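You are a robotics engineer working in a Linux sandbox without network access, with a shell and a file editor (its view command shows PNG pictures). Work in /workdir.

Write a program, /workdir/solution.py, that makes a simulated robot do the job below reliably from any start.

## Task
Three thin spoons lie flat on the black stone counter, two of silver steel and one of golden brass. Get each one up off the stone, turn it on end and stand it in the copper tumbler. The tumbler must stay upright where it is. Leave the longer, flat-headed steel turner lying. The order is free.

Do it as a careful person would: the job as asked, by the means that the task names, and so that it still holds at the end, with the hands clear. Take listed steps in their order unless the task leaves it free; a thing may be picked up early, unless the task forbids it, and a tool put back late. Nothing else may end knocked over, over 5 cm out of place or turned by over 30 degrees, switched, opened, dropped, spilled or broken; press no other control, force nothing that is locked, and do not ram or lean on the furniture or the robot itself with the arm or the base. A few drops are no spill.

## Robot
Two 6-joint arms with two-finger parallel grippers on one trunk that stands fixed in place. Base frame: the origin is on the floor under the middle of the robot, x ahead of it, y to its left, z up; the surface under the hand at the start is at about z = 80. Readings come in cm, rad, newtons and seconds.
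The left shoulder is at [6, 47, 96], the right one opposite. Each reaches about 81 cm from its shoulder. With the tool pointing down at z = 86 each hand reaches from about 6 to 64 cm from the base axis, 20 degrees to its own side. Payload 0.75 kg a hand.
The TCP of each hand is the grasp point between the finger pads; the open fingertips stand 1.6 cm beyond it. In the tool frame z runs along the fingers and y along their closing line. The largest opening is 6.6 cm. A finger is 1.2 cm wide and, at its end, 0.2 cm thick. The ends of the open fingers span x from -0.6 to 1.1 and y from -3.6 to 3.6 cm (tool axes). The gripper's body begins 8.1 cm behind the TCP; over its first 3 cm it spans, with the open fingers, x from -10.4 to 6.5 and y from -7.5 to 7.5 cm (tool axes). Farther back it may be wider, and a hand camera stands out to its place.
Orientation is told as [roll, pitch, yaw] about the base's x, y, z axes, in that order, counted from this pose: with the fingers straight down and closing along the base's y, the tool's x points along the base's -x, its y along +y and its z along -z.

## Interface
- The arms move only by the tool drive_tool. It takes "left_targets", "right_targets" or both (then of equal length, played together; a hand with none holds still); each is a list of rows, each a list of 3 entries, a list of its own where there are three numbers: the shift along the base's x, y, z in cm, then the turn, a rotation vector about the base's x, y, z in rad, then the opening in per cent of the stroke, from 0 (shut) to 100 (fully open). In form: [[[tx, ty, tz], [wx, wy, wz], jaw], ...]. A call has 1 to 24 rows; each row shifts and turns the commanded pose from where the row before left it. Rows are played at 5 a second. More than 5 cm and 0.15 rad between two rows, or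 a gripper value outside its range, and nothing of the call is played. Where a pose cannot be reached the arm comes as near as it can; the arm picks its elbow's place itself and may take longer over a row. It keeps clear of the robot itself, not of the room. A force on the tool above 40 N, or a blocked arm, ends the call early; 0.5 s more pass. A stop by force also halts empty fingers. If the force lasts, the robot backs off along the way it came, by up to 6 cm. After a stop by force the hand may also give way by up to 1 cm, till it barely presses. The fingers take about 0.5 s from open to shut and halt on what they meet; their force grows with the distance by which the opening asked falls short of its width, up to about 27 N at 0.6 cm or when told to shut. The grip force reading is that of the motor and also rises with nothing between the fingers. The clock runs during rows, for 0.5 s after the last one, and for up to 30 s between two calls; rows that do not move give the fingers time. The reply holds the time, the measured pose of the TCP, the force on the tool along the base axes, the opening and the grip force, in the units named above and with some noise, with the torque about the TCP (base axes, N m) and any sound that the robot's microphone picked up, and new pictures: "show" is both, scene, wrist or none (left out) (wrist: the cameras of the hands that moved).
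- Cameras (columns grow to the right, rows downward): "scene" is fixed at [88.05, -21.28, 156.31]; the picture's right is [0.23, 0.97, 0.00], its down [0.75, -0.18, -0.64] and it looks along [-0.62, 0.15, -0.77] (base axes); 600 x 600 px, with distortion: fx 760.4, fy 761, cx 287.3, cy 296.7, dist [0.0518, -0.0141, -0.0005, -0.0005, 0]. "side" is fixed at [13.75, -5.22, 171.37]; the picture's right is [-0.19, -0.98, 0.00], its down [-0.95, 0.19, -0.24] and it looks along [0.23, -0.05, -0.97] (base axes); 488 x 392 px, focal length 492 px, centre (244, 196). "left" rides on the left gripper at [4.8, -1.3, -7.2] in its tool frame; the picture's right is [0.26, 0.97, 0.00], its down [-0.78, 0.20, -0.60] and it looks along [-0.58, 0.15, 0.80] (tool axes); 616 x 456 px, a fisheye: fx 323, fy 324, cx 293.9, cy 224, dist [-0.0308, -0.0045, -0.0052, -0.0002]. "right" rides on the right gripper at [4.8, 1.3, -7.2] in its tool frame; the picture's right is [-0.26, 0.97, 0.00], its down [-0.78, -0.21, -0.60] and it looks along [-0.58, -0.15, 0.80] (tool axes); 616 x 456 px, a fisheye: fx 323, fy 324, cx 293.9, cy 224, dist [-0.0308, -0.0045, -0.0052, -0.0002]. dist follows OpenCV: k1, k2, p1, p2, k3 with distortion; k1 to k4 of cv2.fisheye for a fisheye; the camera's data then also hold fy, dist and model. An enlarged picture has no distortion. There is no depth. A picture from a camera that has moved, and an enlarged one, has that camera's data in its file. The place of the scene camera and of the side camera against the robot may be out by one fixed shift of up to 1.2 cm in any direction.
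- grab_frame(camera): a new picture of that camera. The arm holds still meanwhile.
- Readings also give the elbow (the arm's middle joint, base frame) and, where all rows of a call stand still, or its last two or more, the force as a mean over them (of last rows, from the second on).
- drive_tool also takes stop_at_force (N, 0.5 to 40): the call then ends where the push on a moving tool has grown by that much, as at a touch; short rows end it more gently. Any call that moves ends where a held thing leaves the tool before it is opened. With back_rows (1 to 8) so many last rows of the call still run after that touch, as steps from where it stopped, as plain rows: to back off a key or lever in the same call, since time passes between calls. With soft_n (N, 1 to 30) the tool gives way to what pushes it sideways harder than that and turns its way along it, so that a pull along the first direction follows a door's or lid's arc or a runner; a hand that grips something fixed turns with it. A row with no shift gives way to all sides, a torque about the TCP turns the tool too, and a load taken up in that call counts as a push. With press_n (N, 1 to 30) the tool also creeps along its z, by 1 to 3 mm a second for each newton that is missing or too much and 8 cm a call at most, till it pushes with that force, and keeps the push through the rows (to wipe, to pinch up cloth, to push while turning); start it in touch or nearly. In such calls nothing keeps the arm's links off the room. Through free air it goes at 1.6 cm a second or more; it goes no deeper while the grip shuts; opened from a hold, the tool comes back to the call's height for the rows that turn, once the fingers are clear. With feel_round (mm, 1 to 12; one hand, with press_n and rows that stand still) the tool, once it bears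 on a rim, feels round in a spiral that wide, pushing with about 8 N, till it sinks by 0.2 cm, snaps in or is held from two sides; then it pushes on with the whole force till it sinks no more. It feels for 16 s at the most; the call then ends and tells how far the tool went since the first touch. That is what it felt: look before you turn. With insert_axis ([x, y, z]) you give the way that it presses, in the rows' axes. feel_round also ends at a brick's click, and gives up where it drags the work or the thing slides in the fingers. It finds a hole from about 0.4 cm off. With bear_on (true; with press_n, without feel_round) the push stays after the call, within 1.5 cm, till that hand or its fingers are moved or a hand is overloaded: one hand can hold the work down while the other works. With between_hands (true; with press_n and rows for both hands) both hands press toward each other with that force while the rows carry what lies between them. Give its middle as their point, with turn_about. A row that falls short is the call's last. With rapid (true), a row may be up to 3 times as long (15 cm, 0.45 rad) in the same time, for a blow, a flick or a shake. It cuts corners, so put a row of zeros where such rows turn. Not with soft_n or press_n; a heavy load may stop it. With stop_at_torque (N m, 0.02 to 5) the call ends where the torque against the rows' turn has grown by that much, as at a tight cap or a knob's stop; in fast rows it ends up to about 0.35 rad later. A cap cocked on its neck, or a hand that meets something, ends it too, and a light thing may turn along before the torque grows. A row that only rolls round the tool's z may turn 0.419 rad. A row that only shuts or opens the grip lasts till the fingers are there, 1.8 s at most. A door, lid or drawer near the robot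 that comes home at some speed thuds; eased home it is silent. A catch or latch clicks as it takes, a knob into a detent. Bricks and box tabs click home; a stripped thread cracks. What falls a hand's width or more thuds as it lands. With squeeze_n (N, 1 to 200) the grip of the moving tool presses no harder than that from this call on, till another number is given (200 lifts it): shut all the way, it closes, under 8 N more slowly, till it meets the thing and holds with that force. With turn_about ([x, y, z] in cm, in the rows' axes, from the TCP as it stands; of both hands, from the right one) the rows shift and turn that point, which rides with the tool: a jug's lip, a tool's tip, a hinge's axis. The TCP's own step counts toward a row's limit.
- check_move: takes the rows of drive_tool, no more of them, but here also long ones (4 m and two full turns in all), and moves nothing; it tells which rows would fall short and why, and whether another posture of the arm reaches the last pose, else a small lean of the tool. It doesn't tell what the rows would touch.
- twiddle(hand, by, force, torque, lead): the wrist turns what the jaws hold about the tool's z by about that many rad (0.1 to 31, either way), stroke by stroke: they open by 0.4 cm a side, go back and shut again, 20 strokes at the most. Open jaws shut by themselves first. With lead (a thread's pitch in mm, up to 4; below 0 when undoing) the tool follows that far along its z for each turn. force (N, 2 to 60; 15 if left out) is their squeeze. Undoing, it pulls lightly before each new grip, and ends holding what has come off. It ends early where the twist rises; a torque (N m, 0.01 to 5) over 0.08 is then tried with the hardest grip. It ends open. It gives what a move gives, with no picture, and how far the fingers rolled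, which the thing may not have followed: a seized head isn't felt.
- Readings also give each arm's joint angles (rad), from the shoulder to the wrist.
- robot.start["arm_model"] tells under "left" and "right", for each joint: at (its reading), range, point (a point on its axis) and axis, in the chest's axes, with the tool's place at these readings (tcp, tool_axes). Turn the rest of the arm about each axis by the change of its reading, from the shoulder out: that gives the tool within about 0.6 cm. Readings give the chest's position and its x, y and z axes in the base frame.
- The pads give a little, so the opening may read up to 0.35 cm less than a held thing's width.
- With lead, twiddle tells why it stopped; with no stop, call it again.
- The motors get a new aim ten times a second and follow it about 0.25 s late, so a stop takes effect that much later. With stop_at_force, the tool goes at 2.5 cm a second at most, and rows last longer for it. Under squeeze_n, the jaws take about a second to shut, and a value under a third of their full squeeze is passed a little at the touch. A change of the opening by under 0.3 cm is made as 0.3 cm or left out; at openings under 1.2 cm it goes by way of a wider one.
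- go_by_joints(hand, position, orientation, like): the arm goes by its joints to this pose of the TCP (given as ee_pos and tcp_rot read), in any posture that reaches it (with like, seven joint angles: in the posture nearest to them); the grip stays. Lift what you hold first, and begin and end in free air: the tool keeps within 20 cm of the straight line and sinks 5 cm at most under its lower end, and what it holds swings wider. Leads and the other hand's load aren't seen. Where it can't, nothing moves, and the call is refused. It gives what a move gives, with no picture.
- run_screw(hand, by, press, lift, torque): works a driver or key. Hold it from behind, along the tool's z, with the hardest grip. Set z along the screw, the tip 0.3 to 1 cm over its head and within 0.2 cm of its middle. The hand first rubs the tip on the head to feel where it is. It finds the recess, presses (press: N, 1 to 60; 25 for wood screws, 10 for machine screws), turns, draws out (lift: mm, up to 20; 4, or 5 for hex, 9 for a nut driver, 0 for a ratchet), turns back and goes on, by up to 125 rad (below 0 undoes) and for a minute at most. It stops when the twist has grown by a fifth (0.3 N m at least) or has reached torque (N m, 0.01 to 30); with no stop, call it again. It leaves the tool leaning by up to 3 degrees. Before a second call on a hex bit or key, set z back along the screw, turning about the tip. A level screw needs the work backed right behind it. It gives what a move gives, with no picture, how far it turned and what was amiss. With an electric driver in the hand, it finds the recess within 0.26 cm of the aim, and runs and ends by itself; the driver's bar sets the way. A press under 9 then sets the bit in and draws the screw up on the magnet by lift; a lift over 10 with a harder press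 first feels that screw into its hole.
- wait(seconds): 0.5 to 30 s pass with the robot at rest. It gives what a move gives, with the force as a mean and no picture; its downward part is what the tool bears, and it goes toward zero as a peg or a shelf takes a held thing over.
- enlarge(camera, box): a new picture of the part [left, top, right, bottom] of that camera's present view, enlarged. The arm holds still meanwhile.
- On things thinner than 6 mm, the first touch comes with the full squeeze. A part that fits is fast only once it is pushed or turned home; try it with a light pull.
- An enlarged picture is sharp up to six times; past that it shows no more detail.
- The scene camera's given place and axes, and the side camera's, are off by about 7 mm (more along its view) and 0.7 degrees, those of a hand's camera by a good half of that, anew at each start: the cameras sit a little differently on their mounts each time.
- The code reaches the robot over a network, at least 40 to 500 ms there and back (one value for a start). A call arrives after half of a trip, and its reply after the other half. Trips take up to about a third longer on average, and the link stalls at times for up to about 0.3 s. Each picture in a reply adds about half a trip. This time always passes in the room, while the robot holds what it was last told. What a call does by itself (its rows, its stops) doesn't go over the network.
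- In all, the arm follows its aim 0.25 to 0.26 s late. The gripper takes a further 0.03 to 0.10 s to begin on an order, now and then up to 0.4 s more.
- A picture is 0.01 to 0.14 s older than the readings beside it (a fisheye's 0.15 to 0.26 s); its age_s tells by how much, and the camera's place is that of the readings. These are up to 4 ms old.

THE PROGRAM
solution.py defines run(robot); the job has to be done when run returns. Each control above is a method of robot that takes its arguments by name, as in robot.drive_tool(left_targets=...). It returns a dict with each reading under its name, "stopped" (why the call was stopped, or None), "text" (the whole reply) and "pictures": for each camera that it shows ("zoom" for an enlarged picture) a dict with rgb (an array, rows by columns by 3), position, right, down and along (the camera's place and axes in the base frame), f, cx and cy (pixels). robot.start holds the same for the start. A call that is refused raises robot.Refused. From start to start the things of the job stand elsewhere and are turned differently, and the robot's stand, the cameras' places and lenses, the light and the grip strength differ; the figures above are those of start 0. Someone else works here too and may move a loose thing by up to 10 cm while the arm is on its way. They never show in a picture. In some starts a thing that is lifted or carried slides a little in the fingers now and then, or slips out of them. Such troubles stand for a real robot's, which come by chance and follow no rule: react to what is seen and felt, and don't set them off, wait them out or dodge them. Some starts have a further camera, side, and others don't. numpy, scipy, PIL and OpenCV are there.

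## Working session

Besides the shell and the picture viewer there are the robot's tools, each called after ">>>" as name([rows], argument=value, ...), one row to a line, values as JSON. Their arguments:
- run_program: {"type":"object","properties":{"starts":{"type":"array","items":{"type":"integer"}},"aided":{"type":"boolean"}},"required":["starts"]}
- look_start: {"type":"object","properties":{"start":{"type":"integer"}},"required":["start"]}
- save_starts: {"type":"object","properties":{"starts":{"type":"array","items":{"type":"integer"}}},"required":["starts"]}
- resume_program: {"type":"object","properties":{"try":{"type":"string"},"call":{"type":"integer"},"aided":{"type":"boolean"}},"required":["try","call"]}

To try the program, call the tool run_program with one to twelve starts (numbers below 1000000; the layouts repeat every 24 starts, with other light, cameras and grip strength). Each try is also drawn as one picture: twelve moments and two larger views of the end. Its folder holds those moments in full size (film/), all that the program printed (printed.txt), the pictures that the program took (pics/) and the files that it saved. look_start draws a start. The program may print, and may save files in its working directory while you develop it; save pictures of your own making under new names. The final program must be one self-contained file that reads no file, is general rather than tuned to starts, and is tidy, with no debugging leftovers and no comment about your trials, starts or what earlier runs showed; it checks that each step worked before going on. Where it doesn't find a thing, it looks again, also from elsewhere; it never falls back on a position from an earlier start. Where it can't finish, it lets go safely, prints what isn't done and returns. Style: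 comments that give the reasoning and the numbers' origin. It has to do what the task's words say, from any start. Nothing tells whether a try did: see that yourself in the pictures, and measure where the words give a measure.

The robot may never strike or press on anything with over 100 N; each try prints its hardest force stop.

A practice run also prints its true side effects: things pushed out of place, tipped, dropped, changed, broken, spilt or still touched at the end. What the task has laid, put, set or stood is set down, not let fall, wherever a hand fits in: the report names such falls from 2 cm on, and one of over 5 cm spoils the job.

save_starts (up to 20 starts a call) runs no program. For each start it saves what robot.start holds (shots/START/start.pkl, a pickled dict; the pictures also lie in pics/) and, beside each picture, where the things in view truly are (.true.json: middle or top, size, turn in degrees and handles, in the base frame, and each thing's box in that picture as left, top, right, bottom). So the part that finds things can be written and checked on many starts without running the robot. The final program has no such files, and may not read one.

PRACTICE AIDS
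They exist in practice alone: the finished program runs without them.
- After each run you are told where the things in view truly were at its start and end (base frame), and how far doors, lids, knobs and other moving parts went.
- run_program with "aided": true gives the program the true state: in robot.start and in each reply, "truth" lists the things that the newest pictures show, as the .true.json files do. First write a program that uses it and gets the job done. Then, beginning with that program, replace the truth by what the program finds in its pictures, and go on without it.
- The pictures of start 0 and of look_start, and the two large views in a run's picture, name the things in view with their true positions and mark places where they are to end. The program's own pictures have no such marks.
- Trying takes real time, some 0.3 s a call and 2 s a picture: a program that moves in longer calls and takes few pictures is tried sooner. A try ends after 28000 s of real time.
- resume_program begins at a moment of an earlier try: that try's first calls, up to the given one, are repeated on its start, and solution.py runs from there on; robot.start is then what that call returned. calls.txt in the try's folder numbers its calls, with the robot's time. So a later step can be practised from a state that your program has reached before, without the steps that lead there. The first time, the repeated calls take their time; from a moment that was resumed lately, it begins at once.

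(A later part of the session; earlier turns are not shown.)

>>> run_program(starts=[0,1,2,5,6,7,8,9], aided=true)

```text
start 0: the program ran to its end; ended at 286 s after 122 calls; force stops 0; side effects: none; picture: runs/005_start0/film.png
truly, at the start (base frame, cm): steel spoon middle [36.3, 3.5, 80.2], turned 88.0 degrees; tumbler top [48.9, -13.6, 80.4], turned -74.0 degrees; brass spoon middle [38.5, -31.6, 80.2], turned 40.0 degrees; steel spoon middle [55.4, 7.5, 80.2], turned 175.0 degrees; copper tumbler middle [48.9, -13.7, 84.9], turned -74.0 degrees; steel turner middle [65.0, -28.9, 80.1], turned -90.0 degrees; sink side top drawer middle [46.6, 5.5, 61.4], slid to 0.0 (shut 0.0, open 36.8)
truly, at the end (base frame, cm): steel spoon middle [50.9, -14.3, 89.7], turned -173.0 degrees; brass spoon middle [50.9, -13.7, 88.2], turned -172.0 degrees; steel spoon middle [50.1, -13.2, 87.3], turned -174.0 degrees
truly, parts that move: sink side top drawer slides from 0 (shut) to 368 (open) mm: 0 at the start, 0 to 0 on the way, 0 at the end; sink side middle drawer slides from 0 (shut) to 368 (open) mm: 0 at the start, 0 to 0 on the way, 0 at the end; stove side top drawer slides from 0 (shut) to 368 (open) mm: 0 at the start, 0 to 0 on the way, 0 at the end; big burner knob turns from 0 (shut) to 180 (open) degrees: 0 at the start, 0 to 0 on the way, 0 at the end
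96 -0.49]
r lift      t=252.0 p=[34.98 -1.95 84.18] F=[-0.3, -3.0, -8.7] w=0.81 q=[ 0.97  0.69  1.27  0.09  1.08 -0.48]
      held [35.6, 2.7, 82.4] 83.0 1 [82.0, 82.8] tool [-4.43  0.06  2.36] model [-4.37 -0.    2.37]
   route tight -0.36937690787752375
r back      t=261.6 p=[ 42.97 -13.01 109.57] F=[2.8, 1.9, 6.1] w=0.81 q=[ 1.09  0.13  1.8  -1.51  1.02 -1.28]
      held [43.8, -12.6, 104.9] -159.0 85 [97.4, 112.4] tool [-4.34 -0.36  1.92] model [-4.37 -0.    2.37]
r over      t=264.3 p=[ 46.82 -13.72 103.98] F=[0.1, 3.5, 5.9] w=0.81 q=[ 1.    0.28  1.85 -1.73  1.   -1.02]
      held [48.0, -13.4, 99.4] -116.0 89 [91.8, 106.9] tool [-4.31 -0.33  1.95] model [-4.37 -0.    2.37]
r in        t=265.7 p=[ 47.07 -14.03 102.99] F=[1.4, 4.6, 4.6] w=0.81 q=[ 0.99  0.29  1.87 -1.76  1.   -0.98]
      err [ 0.04 -0.    0.11] [-0. -0. -0.]
         steel spoon [-0.7  0.  98.4] -116.0 89 [90.8, 105.9]
         brass spoon [ 2.   0.1 88.3] -170.0 68 [80.2, 96.4]
         steel spoon [ 1.2  0.6 87.3] -171.0 68 [80.2, 94.5]
         copper tumbler [ 0.   0.  84.9] -74.0 0 [80.0, 89.8]
r in        t=267.9 p=[ 46.93 -14.07  99.8 ] F=[1.5, 3.0, 5.2] w=0.81 q=[ 0.99  0.35  1.9  -1.8   1.01 -0.88]
      err [ 0.   -0.04 -0.08] [0.   0.01 0.  ]
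         steel spoon [-0.8  0.  95.1] -132.0 88 [87.6, 102.7]
         brass spoon [ 2.   0.1 88.3] -170.0 68 [80.2, 96.4]
         steel spoon [ 1.2  0.6 87.3] -171.0 68 [80.2, 94.5]
         copper tumbler [ 0.   0.  84.9] -74.0 0 [80.0, 89.8]
r in        t=270.1 p=[ 47.7  -14.19  96.05] F=[-9.1, -12.0, 2.7] w=0.81 q=[ 0.97  0.4   1.89 -1.77  0.94 -0.89]
      err [-0.24 -0.16 -0.49] [-0.02 -0.    0.  ]
         steel spoon [-0.5 -0.2 91.3] -156.0 83 [83.8, 98.9]
         brass spoon [ 2.   0.1 88.3] -170.0 68 [80.2, 96.4]
         steel spoon [ 1.2  0.6 87.3] -171.0 68 [80.2, 94.5]
         copper tumbler [ 0.   0.  84.9] -74.0 0 [80.0, 89.8]
r in        t=272.1 p=[ 49.43 -14.26  94.99] F=[-8.7, -11.2, 6.6] w=0.81 q=[ 0.92  0.42  1.83 -1.68  0.85 -0.97]
      err [ 0.28 -0.23  0.92] [ 0.   -0.01 -0.  ]
         steel spoon [ 0.6 -0.3 90.3] -168.0 76 [82.9, 97.6]
         brass spoon [ 2.   0.  88.3] -172.0 68 [80.2, 96.3]
         steel spoon [ 1.2  0.3 87.3] -177.0 67 [80.2, 94.4]
         copper tumbler [ 0.   0.  84.9] -74.0 0 [80.0, 89.8]
  standing steel spoon [ 2.  -0.6  4.8] -173.0 64 [82.8, 96.6]
  standing brass spoon [2.  0.  3.3] -172.0 67 [80.2, 96.3]
  standing steel spoon [1.2 0.5 2.4] -174.0 66 [80.2, 94.4]
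lying []

start 1: the program ran to its end; ended at 243 s after 96 calls; force stops 0; side effects: none; picture: runs/005_start1/film.png
truly, at the start (base frame, cm): steel spoon middle [41.0, 25.1, 80.2], turned 174.0 degrees; tumbler top [33.4, 2.2, 80.4], turned 33.0 degrees; brass spoon middle [36.3, -34.9, 80.2], turned -139.0 degrees; steel spoon middle [51.8, 2.7, 80.2], turned 168.0 degrees; copper tumbler middle [33.5, 2.2, 84.9], turned 33.0 degrees; steel turner middle [58.8, -15.0, 80.1], turned -90.0 degrees; sink side top drawer middle [51.6, 5.5, 61.4], slid to 0.0 (shut 0.0, open 36.8)
truly, at the end (base frame, cm): steel spoon middle [35.6, 3.4, 89.6], turned -174.0 degrees; tumbler top [33.4, 2.2, 80.4], turned 33.0 degrees; brass spoon middle [35.4, 1.9, 88.3], turned -172.0 degrees; steel spoon middle [33.9, 2.6, 87.6], turned -171.0 degrees
truly, parts that move: sink side top drawer slides from 0 (shut) to 368 (open) mm: 0 at the start, 0 to 0 on the way, 0 at the end; sink side middle drawer slides from 0 (shut) to 368 (open) mm: 0 at the start, 0 to 0 on the way, 0 at the end; stove side top drawer slides from 0 (shut) to 368 (open) mm: 0 at the start, 0 to 0 on the way, 0 at the end
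9, -6.9, 9.2] w=0.8 q=[ 0.61  0.89  1.07  0.57  1.04 -1.43]
r lift      t=208.1 p=[48.55 -6.47 83.24] F=[-2.8, -2.8, -7.8] w=0.81 q=[ 0.61  0.87  1.04  0.53  1.13 -1.37]
      held [47.5, -1.2, 81.7] 103.0 2 [81.4, 82.1] tool [-3.97 -0.13  3.93] model [-3.78  0.    4.  ]
r back      t=216.0 p=[ 27.66   2.91 110.65] F=[0.8, 3.3, 5.2] w=0.8 q=[ 1.48  0.49  1.03 -1.    1.48 -1.7 ]
      held [29.2, 2.5, 104.6] -145.0 87 [97.1, 112.2] tool [-4.31  0.46  4.51] model [-3.78  0.    4.  ]
r over      t=218.8 p=[ 31.45   2.1  104.26] F=[-2.8, -11.5, 0.8] w=0.8 q=[ 1.41  0.53  1.2  -1.07  1.36 -1.52]
      held [33.3, 1.4, 98.3] -111.0 89 [90.8, 105.9] tool [-4.24  0.64  4.59] model [-3.78  0.    4.  ]
r in        t=220.4 p=[ 31.24   2.92 104.15] F=[-2.4, -22.3, -4.3] w=0.8 q=[ 1.41  0.55  1.16 -1.07  1.36 -1.52]
      err [ 0.29 -0.02 -0.12] [ 0. -0.  0.]
         steel spoon [ 2.1  0.9 89.5] -178.0 66 [82.5, 96.5]
         brass spoon [ 1.7 -0.3 88.1] -173.0 65 [80.3, 96.0]
         steel spoon [-0.4  0.  98.2] -114.0 89 [90.7, 105.8]
         copper tumbler [ 0.   0.  84.9] 33.0 0 [80.0, 89.8]
r in        t=222.5 p=[ 30.84   2.96 101.59] F=[0.3, 3.0, 5.5] w=0.8 q=[ 1.42  0.57  1.22 -1.08  1.33 -1.45]
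      err [-0.01  0.02  0.32] [ 0.01  0.   -0.  ]
         steel spoon [ 2.1  0.9 89.5] -178.0 66 [82.5, 96.5]
         brass spoon [ 1.7 -0.3 88.1] -173.0 65 [80.3, 96.0]
         steel spoon [-0.8  0.1 95.7] -121.0 89 [88.1, 103.2]
         copper tumbler [ 0.   0.  84.9] 33.0 0 [80.0, 89.8]
r in        t=225.0 p=[31.8   2.91 97.72] F=[-3.0, -9.1, 2.2] w=0.8 q=[ 1.38  0.61  1.23 -0.99  1.27 -1.47]
      err [-0.2  -0.03 -0.26] [-0.01 -0.    0.  ]
         steel spoon [ 2.1  0.9 89.5] -178.0 66 [82.5, 96.5]
         brass spoon [ 1.7 -0.3 88.1] -173.0 65 [80.3, 96.0]
         steel spoon [-0.4 -0.1 91.7] -160.0 84 [84.2, 99.2]
         copper tumbler [ 0.   0.  84.9] 33.0 0 [80.0, 89.8]
r in        t=227.1 p=[33.18  2.85 95.49] F=[-5.1, -15.2, 0.4] w=0.81 q=[ 1.33  0.63  1.21 -0.89  1.22 -1.52]
      err [-0.18 -0.09 -0.08] [-0. -0. -0.]
         steel spoon [ 2.1  1.1 89.6] -175.0 72 [82.2, 96.9]
         brass spoon [ 1.8 -0.3 88.2] -172.0 65 [80.4, 96.1]
         steel spoon [ 0.2 -0.1 89.4] -171.0 76 [82.0, 96.8]
         copper tumbler [ 0.   0.  84.9] 33.0 0 [80.0, 89.8]
  standing steel spoon [2.1 1.2 4.7] -174.0 73 [82.2, 97.0]
  standing brass spoon [ 1.9 -0.3  3.4] -172.0 67 [80.4, 96.2]
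  standing steel spoon [0.4 0.4 2.7] -171.0 71 [80.3, 94.8]
lying []

start 2: the program ran to its end; ended at 234 s after 83 calls; force stops 0; side effects: none; picture: runs/005_start2/film.png
truly, at the start (base frame, cm): steel spoon middle [35.2, 20.4, 80.2], turned 88.0 degrees; tumbler top [50.3, -1.7, 80.4], turned 92.0 degrees; brass spoon middle [37.7, -4.9, 80.2], turned 118.0 degrees; steel spoon middle [57.3, 18.5, 80.2], turned -50.0 degrees; copper tumbler middle [50.3, -1.6, 84.9], turned 92.0 degrees; steel turner middle [65.0, -2.1, 80.1], turned -90.0 degrees
truly, at the end (base frame, cm): steel spoon middle [51.7, -2.3, 87.4], turned 157.0 degrees; tumbler top [50.3, -1.7, 80.4], turned 92.0 degrees; brass spoon middle [52.5, -1.4, 88.5], turned -169.0 degrees; steel spoon middle [51.3, -2.0, 87.4], turned 170.0 degrees
, -3.2, 8.6] w=0.78 q=[ 0.42  0.63  1.5   0.24  0.71 -0.61]
l lift      t=192.5 p=[53.42 22.59 84.24] F=[-2.6, 0.8, -9.5] w=0.78 q=[ 0.42  0.59  1.47  0.2   0.83 -0.57]
      held [56.4, 18.8, 82.4] -52.0 1 [82.1, 82.8] tool [-4.05 -0.1   3.19] model [-4.15  0.    3.21]
l back      t=202.7 p=[ 44.55  -1.8  109.94] F=[1.4, -4.1, 6.1] w=0.81 q=[ 1.18  0.63  0.9  -1.11  1.21 -1.78]
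      held [45.8, -1.4, 104.9] 167.0 83 [97.4, 112.4] tool [-4.12 -0.44  3.15] model [-4.15  0.    3.21]
l over      t=206.0 p=[ 48.24  -1.57 104.19] F=[1.3, -4.9, 5.0] w=0.81 q=[ 1.12  0.72  0.98 -1.24  1.1  -1.61]
      held [49.9, -1.2, 99.3] 146.0 87 [91.8, 106.9] tool [-4.02 -0.35  3.24] model [-4.15  0.    3.21]
l in        t=207.9 p=[ 48.06  -1.83 103.  ] F=[-3.0, 5.8, 3.5] w=0.81 q=[ 1.13  0.73  0.98 -1.25  1.11 -1.58]
      err [ 0.13  0.12 -0.19] [-0.    0.    0.01]
         steel spoon [ 1.4 -0.7 87.3] 159.0 66 [80.3, 94.4]
         brass spoon [ 2.2  0.2 88.5] -166.0 71 [80.3, 96.6]
         steel spoon [-0.6  0.2 98.1] 152.0 87 [90.6, 105.7]
         copper tumbler [ 0.   0.  84.9] 92.0 0 [80.0, 89.8]
l in        t=210.3 p=[ 47.9   -1.93 100.36] F=[1.7, -4.9, 4.4] w=0.81 q=[ 1.13  0.76  1.03 -1.29  1.1  -1.5 ]
      err [0.07 0.02 0.17] [-0.    0.    0.01]
         steel spoon [ 1.4 -0.7 87.3] 159.0 66 [80.3, 94.4]
         brass spoon [ 2.2  0.2 88.5] -166.0 71 [80.3, 96.6]
         steel spoon [-0.7  0.1 95.6] 149.0 87 [88.0, 103.1]
         copper tumbler [ 0.   0.  84.9] 92.0 0 [80.0, 89.8]
l in        t=213.0 p=[48.52 -1.99 96.61] F=[-3.7, 5.1, 2.2] w=0.81 q=[ 1.11  0.8   1.03 -1.2   1.04 -1.53]
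      err [-0.36 -0.04 -0.28] [ 0.   -0.   -0.01]
         steel spoon [ 1.4 -0.7 87.3] 159.0 66 [80.3, 94.4]
         brass spoon [ 2.2  0.2 88.5] -166.0 71 [80.3, 96.6]
         steel spoon [-0.6  0.  91.7] 166.0 82 [84.2, 99.2]
         copper tumbler [ 0.   0.  84.9] 92.0 0 [80.0, 89.8]
l in        t=215.3 p=[50.12 -1.78 94.06] F=[-12.2, 20.3, -0.6] w=0.81 q=[ 1.06  0.86  0.93 -1.05  1.03 -1.65]
      err [-0.01  0.17 -0.41] [0.   0.01 0.  ]
         steel spoon [ 1.4 -0.7 87.3] 157.0 67 [80.2, 94.4]
         brass spoon [ 2.2  0.2 88.5] -167.0 70 [80.3, 96.6]
         steel spoon [ 0.4  0.3 89. ] 172.0 75 [81.6, 96.3]
         copper tumbler [ 0.   0.  84.9] 92.0 0 [80.0, 89.8]
  standing steel spoon [ 1.4 -0.7  2.5] 157.0 68 [80.2, 94.5]
  standing brass spoon [2.2 0.2 3.6] -169.0 71 [80.3, 96.7]
  standing steel spoon [ 1.  -0.4  2.5] 170.0 67 [80.3, 94.5]
lying []

start 5: the program ran to its end; ended at 215 s after 88 calls; force stops 1, the hardest at 40 N; side effects: spoon on the floor; picture: runs/005_start5/film.png
truly, at the start (base frame, cm): steel spoon middle [37.1, 25.5, 80.2], turned -26.0 degrees; tumbler top [40.6, -1.5, 80.4], turned 53.0 degrees; brass spoon middle [32.1, -21.4, 80.2], turned -76.0 degrees; steel spoon middle [54.8, 18.9, 80.2], turned 75.0 degrees; copper tumbler middle [40.7, -1.4, 84.9], turned 53.0 degrees; steel turner middle [65.0, -5.5, 80.1], turned -90.0 degrees
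truly, at the end (base frame, cm): steel spoon middle [21.3, 42.7, 0.2], turned -38.0 degrees; tumbler top [40.6, -1.5, 80.4], turned 53.0 degrees; brass spoon middle [42.4, -1.0, 88.3], turned -158.0 degrees; steel spoon middle [41.5, -0.6, 87.3], turned -156.0 degrees
34  -0.06 101.22] F=[6.5, -20.4, -3.2] w=0.82 q=[ 1.27  0.56  1.35 -1.32  1.19 -1.32]
      err [0.12 0.11 0.2 ] [-0. -0.  0.]
         brass spoon [ 1.6  0.5 88.1] -158.0 64 [80.3, 95.9]
         steel spoon [-0.7  0.1 95.5] -106.0 88 [87.9, 103.1]
         copper tumbler [ 0.   0.  84.9] 53.0 0 [80.0, 89.8]
l in        t=144.3 p=[40.07  0.17 99.62] F=[-5.9, 11.0, -0.1] w=0.82 q=[ 1.24  0.56  1.35 -1.23  1.13 -1.35]
      err [-0.28  0.34  2.  ] [-0.03 -0.01  0.01]
         brass spoon [ 1.6  0.5 88.1] -158.0 64 [80.3, 95.9]
         steel spoon [-0.5  0.2 93.8] -129.0 83 [86.2, 101.4]
         copper tumbler [ 0.   0.  84.9] 53.0 0 [80.0, 89.8]
l in        t=147.2 p=[41.67 -0.09 94.7 ] F=[-7.6, 16.1, 2.1] w=0.82 q=[ 1.2   0.65  1.31 -1.14  1.07 -1.41]
      err [0.   0.08 0.01] [ 0. -0.  0.]
         brass spoon [ 1.6  0.5 88.3] -157.0 68 [80.2, 96.4]
         steel spoon [ 0.4  0.1 88.9] -154.0 75 [81.4, 96.3]
         copper tumbler [ 0.   0.  84.9] 53.0 0 [80.0, 89.8]
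  standing brass spoon [1.7 0.4 3.4] -158.0 68 [80.2, 96.3]
  standing steel spoon [0.8 0.8 2.4] -156.0 67 [80.2, 94.4]
lying [Spoon([37.1 25.5],-26,15.0)]
STAND Spoon([37.1 25.5],-26,15.0) left 10.0 0.0
l look      t=182.9 p=[32.84 27.59 88.05] F=[-0.4, -0.6, 5.7] w=3.59 q=[ 0.65  0.    2.22 -0.05  0.76  0.22]
      err [ 0.02 -0.04 -0.03] [0. 0. 0.]
l press     t=188.6 p=[32.84 27.48 81.96] F=[1.2, -0.4, 7.0] w=3.59 q=[ 0.65  0.16  2.29 -0.06  0.52  0.25]
      above nominal 0.24
      err [-0.02 -0.09  0.24] [-0. -0.  0.]
l shut      t=190.5 p=[32.84 27.5  81.93] F=[-3.5, 3.5, 6.8] w=0.78 q=[ 0.65  0.16  2.29 -0.07  0.52  0.25]
   STOP stopped in row 3 (left hand): the force on the tool passed its limit at 40 N (the readings are from after the stop); the commanded pose is now the measured one
l lift      t=191.7 p=[32.75 27.59 81.93] F=[1.3, -2.0, -0.4] w=0.76 q=[ 0.65  0.16  2.29 -0.06  0.53  0.24]
   STOP stopped in row 4 (left hand): the held thing left the tool; the commanded pose is now the measured one
   posture differs [ 1.19 -0.06  1.56 -1.05  1.13 -0.95] [ 1.4   0.53  1.32 -1.45  1.36 -1.32]
l back      t=199.4 p=[ 36.66  12.83 120.16] F=[1.7, -5.2, 4.3] w=0.0 q=[ 1.19 -0.06  1.56 -1.05  1.13 -0.95]
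l over      t=203.5 p=[ 38.66  -1.5  103.95] F=[-4.5, 18.0, 0.3] w=0.0 q=[ 1.31  0.6   1.31 -1.49  1.27 -1.27]
LOST
  standing brass spoon [1.7 0.4 3.4] -158.0 68 [80.2, 96.3]
  standing steel spoon [0.8 0.8 2.4] -156.0 67 [80.2, 94.4]
lying [Spoon([21.3 42.7],-38,15.0)]
no plan

start 6: the program ran to its end; ended at 256 s after 108 calls; force stops 1, the hardest at 45 N; side effects: none; picture: runs/005_start6/film.png
truly, at the start (base frame, cm): steel spoon middle [32.8, 32.2, 80.2], turned 169.0 degrees; tumbler top [35.5, 0.4, 80.4], turned 17.0 degrees; brass spoon middle [46.3, -25.2, 80.2], turned 15.0 degrees; steel spoon middle [58.8, 27.8, 80.2], turned -130.0 degrees; copper tumbler middle [35.6, 0.4, 84.9], turned 17.0 degrees; steel turner middle [65.0, -4.0, 80.1], turned -90.0 degrees
truly, at the end (base frame, cm): steel spoon middle [37.2, 1.5, 87.3], turned -170.0 degrees; tumbler top [36.1, 1.4, 80.4], turned 18.0 degrees; brass spoon middle [37.1, -0.4, 88.3], turned 107.0 degrees; steel spoon middle [37.6, 2.0, 87.4], turned -173.0 degrees
[-3.7, 2.6, 6.0] w=0.78 q=[ 0.41  0.48  1.79  0.09  1.22 -2.96]
l lift      t=225.5 p=[36.94 31.47 85.36] F=[-2.8, 0.7, -9.7] w=0.78 q=[ 0.42  0.41  1.77  0.08  1.35 -2.95]
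      held [31.9, 31.9, 83.9] 172.0 2 [83.4, 84.5] tool [-4.08  0.55  3.28] model [-4.15 -0.    3.21]
l back      t=230.3 p=[ 29.79   0.27 108.16] F=[-0.9, 12.7, -0.7] w=0.78 q=[ 1.47  0.42  1.38 -1.29  1.41 -1.41]
      held [31.2, 0.0, 103.0] -95.0 90 [95.4, 110.5] tool [-4.47  0.35  2.92] model [-4.15 -0.    3.21]
l over      t=232.9 p=[ 33.5    0.41 104.14] F=[-0.5, -0.1, 4.8] w=0.78 q=[ 1.39  0.46  1.42 -1.28  1.29 -1.33]
      held [34.6, 0.1, 98.9] -128.0 88 [91.3, 106.5] tool [-4.54  0.3   2.83] model [-4.15 -0.    3.21]
l in        t=234.6 p=[ 34.45   1.56 102.08] F=[2.9, -16.4, 0.0] w=0.78 q=[ 1.36  0.47  1.48 -1.29  1.26 -1.3 ]
      err [ 0.06 -0.14 -1.46] [0.02 0.01 0.  ]
         steel spoon [-0.7  0.  96.8] -152.0 87 [89.3, 104.3]
         brass spoon [ 0.9 -1.8 88.3] 110.0 88 [79.9, 96.8]
         steel spoon [ 1.3  0.4 87.3] -174.0 64 [80.3, 94.2]
         copper tumbler [ 0.   0.  84.9] 18.0 0 [80.0, 89.8]
l in        t=236.3 p=[ 34.45   1.9  101.04] F=[2.8, -11.5, 2.3] w=0.78 q=[ 1.36  0.46  1.53 -1.33  1.25 -1.22]
      err [0.16 0.2  0.5 ] [-0. -0. -0.]
         steel spoon [-0.6  0.2 95.8] -124.0 88 [88.2, 103.4]
         brass spoon [ 0.9 -1.8 88.3] 110.0 88 [79.9, 96.8]
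         steel spoon [ 1.3  0.4 87.3] -174.0 64 [80.3, 94.2]
         copper tumbler [ 0.   0.  84.9] 18.0 0 [80.0, 89.8]
l in        t=238.8 p=[35.21  1.76 97.9 ] F=[-2.1, 4.1, 2.0] w=0.78 q=[ 1.33  0.49  1.53 -1.25  1.17 -1.22]
      err [-0.16  0.06  0.71] [-0.02 -0.01 -0.  ]
         steel spoon [-0.4 -0.1 92.6] -151.0 82 [85.0, 100.1]
         brass spoon [ 0.9 -1.8 88.3] 110.0 88 [79.9, 96.8]
         steel spoon [ 1.3  0.4 87.3] -174.0 64 [80.3, 94.2]
         copper tumbler [ 0.   0.  84.9] 18.0 0 [80.0, 89.8]
l in        t=241.1 p=[36.57  1.95 94.61] F=[-5.3, 17.0, 1.7] w=0.78 q=[ 1.28  0.54  1.51 -1.16  1.1  -1.29]
      err [-0.07  0.25 -0.1 ] [0.01 0.   0.  ]
         steel spoon [ 0.3  0.2 89.2] -168.0 76 [81.9, 96.6]
         brass spoon [ 0.9 -1.8 88.3] 109.0 88 [79.9, 96.8]
         steel spoon [ 1.4  0.5 87.3] -173.0 66 [80.4, 94.3]
         copper tumbler [ 0.   0.  84.9] 18.0 0 [80.0, 89.8]
  standing steel spoon [1.6 1.1 2.4] -170.0 66 [80.4, 94.3]
  standing brass spoon [ 1.5 -0.8  3.4] 107.0 89 [79.9, 96.8]
  standing steel spoon [2.  1.6 2.5] -173.0 67 [80.3, 94.4]
lying []

start 7: the program ran to its end; ended at 178 s after 81 calls; force stops 0; side effects: none; picture: runs/005_start7/film.png
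truly, at the start (base frame, cm): steel spoon middle [30.5, 24.0, 80.2], turned -146.0 degrees; tumbler top [28.5, -11.2, 80.4], turned -155.0 degrees; brass spoon middle [43.7, -22.9, 80.2], turned 81.0 degrees; steel spoon middle [43.3, 11.2, 80.2], turned -83.0 degrees; copper tumbler middle [28.4, -11.2, 84.9], turned -155.0 degrees; sink side top drawer middle [46.6, 5.5, 61.4], slid to 0.0 (shut 0.0, open 36.8); steel turner middle [54.4, -15.0, 80.1], turned -90.0 degrees
truly, at the end (base frame, cm): steel spoon middle [30.7, -11.4, 89.9], turned 150.0 degrees; tumbler top [28.5, -11.2, 80.4], turned -155.0 degrees; brass spoon middle [30.5, -11.2, 88.3], turned -177.0 degrees; steel spoon middle [28.9, -11.5, 87.6], turned 158.0 degrees; copper tumbler middle [28.4, -11.2, 84.9], turned -155.0 degrees
truly, parts that move: sink side top drawer slides from 0 (shut) to 368 (open) mm: 0 at the start, 0 to 0 on the way, 0 at the end; stove side top drawer slides from 0 (shut) to 368 (open) mm: 0 at the start, 0 to 0 on the way, 0 at the end; sink side middle drawer slides from 0 (shut) to 368 (open) mm: 0 at the start, 0 to 0 on the way, 0 at the end
1.75  0.41  0.71 -1.14]
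l lift      t=147.3 p=[42.   16.62 85.28] F=[-3.1, 1.0, -8.6] w=0.81 q=[ 0.59  0.44  1.72  0.36  0.83 -1.07]
      held [42.1, 11.7, 83.1] -87.0 1 [82.8, 83.5] tool [-3.94 -0.44  3.65] model [-4.15  0.    3.21]
l back      t=155.2 p=[ 22.82 -10.72 108.72] F=[1.7, 21.8, -4.7] w=0.81 q=[ 1.59  0.7   0.82 -1.17  1.42 -1.7 ]
      held [24.2, -10.5, 103.6] 119.0 86 [96.0, 111.2] tool [-4.23 -0.44  3.17] model [-4.15  0.    3.21]
l over      t=157.4 p=[ 26.3  -10.91 104.3 ] F=[-1.2, -5.8, 6.4] w=0.81 q=[ 1.54  0.75  0.92 -1.24  1.34 -1.55]
      held [28.0, -10.9, 99.4] 93.0 89 [91.8, 107.0] tool [-4.03 -0.3   3.25] model [-4.15  0.    3.21]
l in        t=158.7 p=[ 26.31 -11.05 103.11] F=[1.1, -0.5, 3.7] w=0.81 q=[ 1.54  0.77  0.93 -1.24  1.34 -1.52]
      err [ 0.3   0.14 -0.09] [-0. -0.  0.]
         steel spoon [ 2.2 -0.2 89.7] 148.0 64 [82.7, 96.6]
         brass spoon [ 1.9  0.1 88.1] 176.0 64 [80.3, 95.9]
         steel spoon [-0.4  0.3 98.2] 90.0 89 [90.6, 105.8]
         copper tumbler [ 0.   0.  84.9] -155.0 0 [80.0, 89.8]
l in        t=160.6 p=[ 26.   -11.11 100.36] F=[0.4, -6.3, 5.7] w=0.81 q=[ 1.54  0.79  0.97 -1.26  1.32 -1.45]
      err [0.09 0.06 0.16] [-0.   -0.    0.01]
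         steel spoon [ 2.2 -0.2 89.7] 148.0 64 [82.7, 96.6]
         brass spoon [ 1.9  0.1 88.1] 176.0 64 [80.3, 95.9]
         steel spoon [-0.7  0.2 95.5] 88.0 89 [87.9, 103.1]
         copper tumbler [ 0.   0.  84.9] -155.0 0 [80.0, 89.8]
l in        t=162.6 p=[ 26.64 -11.3   96.54] F=[-2.2, 18.4, 1.0] w=0.81 q=[ 1.52  0.82  0.98 -1.17  1.27 -1.46]
      err [-0.3   0.05 -0.37] [ 0.01 -0.   -0.  ]
         steel spoon [ 2.2 -0.2 89.7] 148.0 64 [82.7, 96.6]
         brass spoon [ 1.9  0.1 88.1] 176.0 64 [80.3, 95.9]
         steel spoon [-0.4  0.2 91.5] 135.0 83 [84.0, 99.1]
         copper tumbler [ 0.   0.  84.9] -155.0 0 [80.0, 89.8]
l in        t=164.5 p=[ 28.04 -11.48  94.4 ] F=[-4.1, 26.3, -0.2] w=0.81 q=[ 1.48  0.85  0.94 -1.06  1.23 -1.53]
      err [-0.14  0.09 -0.09] [ 0.01 -0.   -0.  ]
         steel spoon [ 2.4 -0.2 89.8] 149.0 67 [82.7, 96.9]
         brass spoon [ 2.1  0.  88.2] 180.0 67 [80.2, 96.2]
         steel spoon [ 0.5  0.2 89.2] 150.0 77 [81.8, 96.7]
         copper tumbler [ 0.   0.1 84.9] -155.0 0 [80.0, 89.8]
  standing steel spoon [ 2.3 -0.1  5. ] 150.0 69 [82.7, 97.0]
  standing brass spoon [2.1 0.1 3.4] -177.0 69 [80.1, 96.4]
  standing steel spoon [ 0.5 -0.2  2.7] 158.0 72 [80.4, 94.8]
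  cup [28.4, -11.2, 84.9] 0
lying []

start 8: the program ran to its end; ended at 342 s after 131 calls; force stops 0; side effects: none; picture: runs/005_start8/film.png
truly, at the start (base frame, cm): steel spoon middle [30.3, 32.7, 80.2], turned 91.0 degrees; tumbler top [38.6, 12.9, 80.4], turned 23.0 degrees; brass spoon middle [38.2, -4.4, 80.2], turned -115.0 degrees; steel spoon middle [50.4, 33.9, 80.2], turned 103.0 degrees; copper tumbler middle [38.7, 12.9, 84.9], turned 23.0 degrees; steel turner middle [65.0, 0.9, 80.1], turned -90.0 degrees; sink side top drawer middle [46.6, 10.5, 61.4], slid to 0.0 (shut 0.0, open 36.8)
truly, at the end (base frame, cm): steel spoon middle [38.7, 13.1, 88.8], turned 179.0 degrees; tumbler top [38.6, 13.1, 80.4], turned 21.0 degrees; brass spoon middle [40.3, 12.5, 88.1], turned 166.0 degrees; steel spoon middle [40.9, 13.0, 89.6], turned 149.0 degrees; big burner knob middle [49.5, -75.0, 86.2], turned to 0.0 degrees (shut 0.0, open 180.0); copper tumbler middle [38.7, 13.1, 84.9], turned 21.0 degrees
truly, parts that move: sink side top drawer slides from 0 (shut) to 368 (open) mm: 0 at the start, 0 to 0 on the way, 0 at the end; sink side middle drawer slides from 0 (shut) to 368 (open) mm: 0 at the start, 0 to 0 on the way, 0 at the end; big burner knob turns from 0 (shut) to 180 (open) degrees: 0 at the start, 0 to 0 on the way, 0 at the end
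 w=0.76 q=[ 0.74  0.24  2.17 -0.16  0.87  2.48]
l lift      t=295.7 p=[29.74 28.48 85.72] F=[-1.7, 0.2, -8.8] w=0.76 q=[ 0.74  0.15  2.13 -0.14  1.03  2.45]
      held [29.5, 33.1, 84.3] 94.0 2 [83.9, 84.8] tool [-4.25 -0.02  2.32] model [-4.37 -0.    2.37]
l back      t=312.8 p=[ 32.52  12.59 107.64] F=[1.1, 5.2, 2.1] w=0.76 q=[ 1.38  0.11  1.96 -1.5   1.35 -1.1 ]
      held [35.2, 13.9, 103.9] 24.0 93 [96.3, 111.4] tool [-3.26 -1.21  3.28] model [-4.37 -0.    2.37]
l over      t=315.8 p=[ 36.69  12.99 104.  ] F=[-1.5, -2.0, 4.5] w=0.76 q=[ 1.26  0.17  2.   -1.61  1.22 -0.98]
      held [39.4, 14.2, 100.3] 13.0 93 [92.8, 107.9] tool [-3.18 -1.23  3.3 ] model [-4.37 -0.    2.37]
l in        t=318.2 p=[ 35.39  12.   101.79] F=[0.1, 7.0, 2.5] w=0.76 q=[ 1.3   0.23  2.   -1.59  1.25 -0.94]
      err [ 0.08  0.23 -0.21] [ 0.01  0.01 -0.01]
         steel spoon [-0.6  0.2 98.2] 30.0 93 [90.6, 105.7]
         brass spoon [ 1.6 -0.5 88.1] 168.0 64 [80.3, 95.9]
         steel spoon [ 2.2  0.1 89.6] 156.0 70 [82.3, 96.8]
         copper tumbler [ 0.   0.  84.9] 23.0 0 [80.0, 89.8]
l in        t=320.5 p=[35.23 11.72 99.2 ] F=[1.4, -1.4, 4.6] w=0.76 q=[ 1.31  0.3   2.01 -1.62  1.26 -0.84]
      err [ 0.02 -0.05  0.2 ] [-0.01  0.    0.  ]
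         steel spoon [-0.7 -0.1 95.6] 10.0 93 [88.1, 103.2]
         brass spoon [ 1.6 -0.5 88.1] 168.0 64 [80.3, 95.9]
         steel spoon [ 2.2  0.1 89.6] 156.0 70 [82.3, 96.8]
         copper tumbler [ 0.   0.  84.9] 23.0 0 [80.0, 89.8]
l in        t=322.9 p=[35.84 11.65 96.21] F=[-4.6, 3.6, 6.2] w=0.76 q=[ 1.28  0.34  2.02 -1.59  1.18 -0.83]
      err [-0.3  -0.12  0.39] [ 0.   -0.02 -0.01]
         steel spoon [-0.4 -0.2 92.5] 145.0 88 [85.0, 100.1]
         brass spoon [ 1.7 -0.5 88.1] 169.0 63 [80.3, 95.9]
         steel spoon [ 2.2  0.  89.5] 154.0 69 [82.3, 96.7]
         copper tumbler [ 0.   0.  84.9] 23.0 0 [80.0, 89.8]
l in        t=325.4 p=[37.24 11.95 92.92] F=[-4.7, 7.0, 2.7] w=0.78 q=[ 1.22  0.37  2.   -1.52  1.06 -0.86]
      err [-0.04  0.18 -0.6 ] [0.01 0.01 0.  ]
         steel spoon [ 0.1  0.2 89.2] 177.0 75 [81.9, 96.6]
         brass spoon [ 1.6 -0.5 88.1] 165.0 64 [80.3, 96.0]
         steel spoon [ 2.2  0.  89.5] 149.0 69 [82.3, 96.8]
         copper tumbler [ 0.   0.1 84.9] 21.0 0 [80.0, 89.8]
  standing steel spoon [0.  0.1 3.9] 179.0 74 [81.5, 96.1]
  standing brass spoon [ 1.6 -0.5  3.2] 166.0 64 [80.3, 96.0]
  standing steel spoon [2.2 0.  4.7] 149.0 69 [82.3, 96.8]
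  cup [38.7, 13.1, 84.9] 0
lying []

start 9: the program ran to its end; ended at 377 s after 146 calls; force stops 0; side effects: none; picture: runs/005_start9/film.png
truly, at the start (base frame, cm): steel spoon middle [35.1, 14.8, 80.2], turned 137.0 degrees; tumbler top [32.3, -17.9, 80.4], turned 103.0 degrees; brass spoon middle [53.3, -30.6, 80.2], turned 49.0 degrees; steel spoon middle [50.8, 18.2, 80.2], turned -105.0 degrees; copper tumbler middle [32.3, -17.8, 84.9], turned 103.0 degrees
truly, at the end (base frame, cm): steel spoon middle [33.7, -18.6, 87.3], turned 165.0 degrees; tumbler top [32.3, -17.9, 80.4], turned 103.0 degrees; brass spoon middle [34.4, -17.3, 88.5], turned -147.0 degrees; steel spoon middle [33.3, -18.4, 87.3], turned 157.0 degrees; copper tumbler middle [32.3, -17.8, 84.9], turned 103.0 degrees
9.3] w=3.55 q=[ 0.27  0.79  1.3   0.6   1.13 -1.86]
      above nominal -0.72
      err [-0.02  0.14 -0.72] [-0.01 -0.01  0.  ]
l shut      t=337.4 p=[53.15 23.41 80.97] F=[-5.2, 1.9, 7.7] w=0.82 q=[ 0.27  0.79  1.3   0.6   1.12 -1.86]
l lift      t=339.7 p=[52.27 23.75 82.92] F=[0.0, 0.5, -9.9] w=0.81 q=[ 0.27  0.76  1.29  0.57  1.21 -1.8 ]
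      held [51.2, 18.4, 82.2] -105.0 4 [81.9, 82.6] tool [-4.35  0.45  3.34] model [-3.78  0.    4.  ]
l back      t=348.5 p=[ 28.25 -13.95 109.39] F=[-1.6, 12.3, -1.7] w=0.81 q=[ 1.38  0.53  1.01 -0.75  0.83 -2.22]
      held [30.6, -14.1, 103.2] -83.0 93 [95.6, 110.7] tool [-4.35 -1.47  4.77] model [-3.78  0.    4.  ]
l over      t=351.3 p=[ 30.73 -16.63 104.62] F=[-5.7, 22.5, -3.4] w=0.81 q=[ 1.36  0.69  0.9  -0.83  0.8  -2.12]
      held [33.4, -16.8, 98.5] -70.0 94 [90.9, 106.0] tool [-4.23 -1.59  4.92] model [-3.78  0.    4.  ]
l in        t=353.5 p=[ 29.41 -17.23 104.54] F=[-2.5, 24.6, -3.3] w=0.81 q=[ 1.38  0.71  0.88 -0.85  0.82 -2.1 ]
      err [ 0.31 -0.04  0.12] [-0.01 -0.    0.  ]
         steel spoon [ 1.4 -0.6 87.3] 167.0 65 [80.4, 94.3]
         brass spoon [ 2.1  0.5 88.5] -153.0 73 [80.1, 96.8]
         steel spoon [-0.2  0.4 98.4] -71.0 94 [90.8, 105.9]
         copper tumbler [ 0.   0.  84.9] 103.0 0 [80.0, 89.8]
l in        t=356.0 p=[ 29.22 -17.   101.59] F=[0.7, -6.1, 4.8] w=0.81 q=[ 1.39  0.71  0.98 -0.92  0.77 -1.98]
      err [0.2  0.12 0.17] [-0.01  0.    0.01]
         steel spoon [ 1.4 -0.6 87.3] 167.0 65 [80.4, 94.3]
         brass spoon [ 2.1  0.5 88.5] -153.0 73 [80.1, 96.8]
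         steel spoon [-0.3  0.7 95.5] -71.0 94 [87.9, 103.0]
         copper tumbler [ 0.   0.  84.9] 103.0 0 [80.0, 89.8]
l in        t=358.7 p=[ 29.42 -18.06  98.11] F=[-5.5, 26.6, -3.3] w=0.81 q=[ 1.37  0.8   0.86 -0.76  0.8  -2.13]
      err [-0.5  -0.18 -0.06] [ 0.   -0.   -0.01]
         steel spoon [ 1.4 -0.6 87.3] 167.0 65 [80.4, 94.3]
         brass spoon [ 2.1  0.5 88.5] -153.0 73 [80.1, 96.8]
         steel spoon [-0.7  0.  91.8] -164.0 88 [84.3, 99.4]
         copper tumbler [ 0.   0.  84.9] 103.0 0 [80.0, 89.8]
l in        t=360.9 p=[ 30.96 -18.7   95.59] F=[-7.1, 30.6, -3.2] w=0.81 q=[ 1.34  0.94  0.63 -0.6   0.93 -2.3 ]
      err [-0.01  0.06 -0.19] [ 0. -0.  0.]
         steel spoon [ 1.5 -0.9 87.4] 165.0 68 [80.2, 94.6]
         brass spoon [ 2.1  0.5 88.5] -147.0 77 [80.0, 96.9]
         steel spoon [ 0.  -0.4 89.3] 159.0 81 [81.7, 96.8]
         copper tumbler [ 0.   0.  84.9] 103.0 0 [80.0, 89.8]
```

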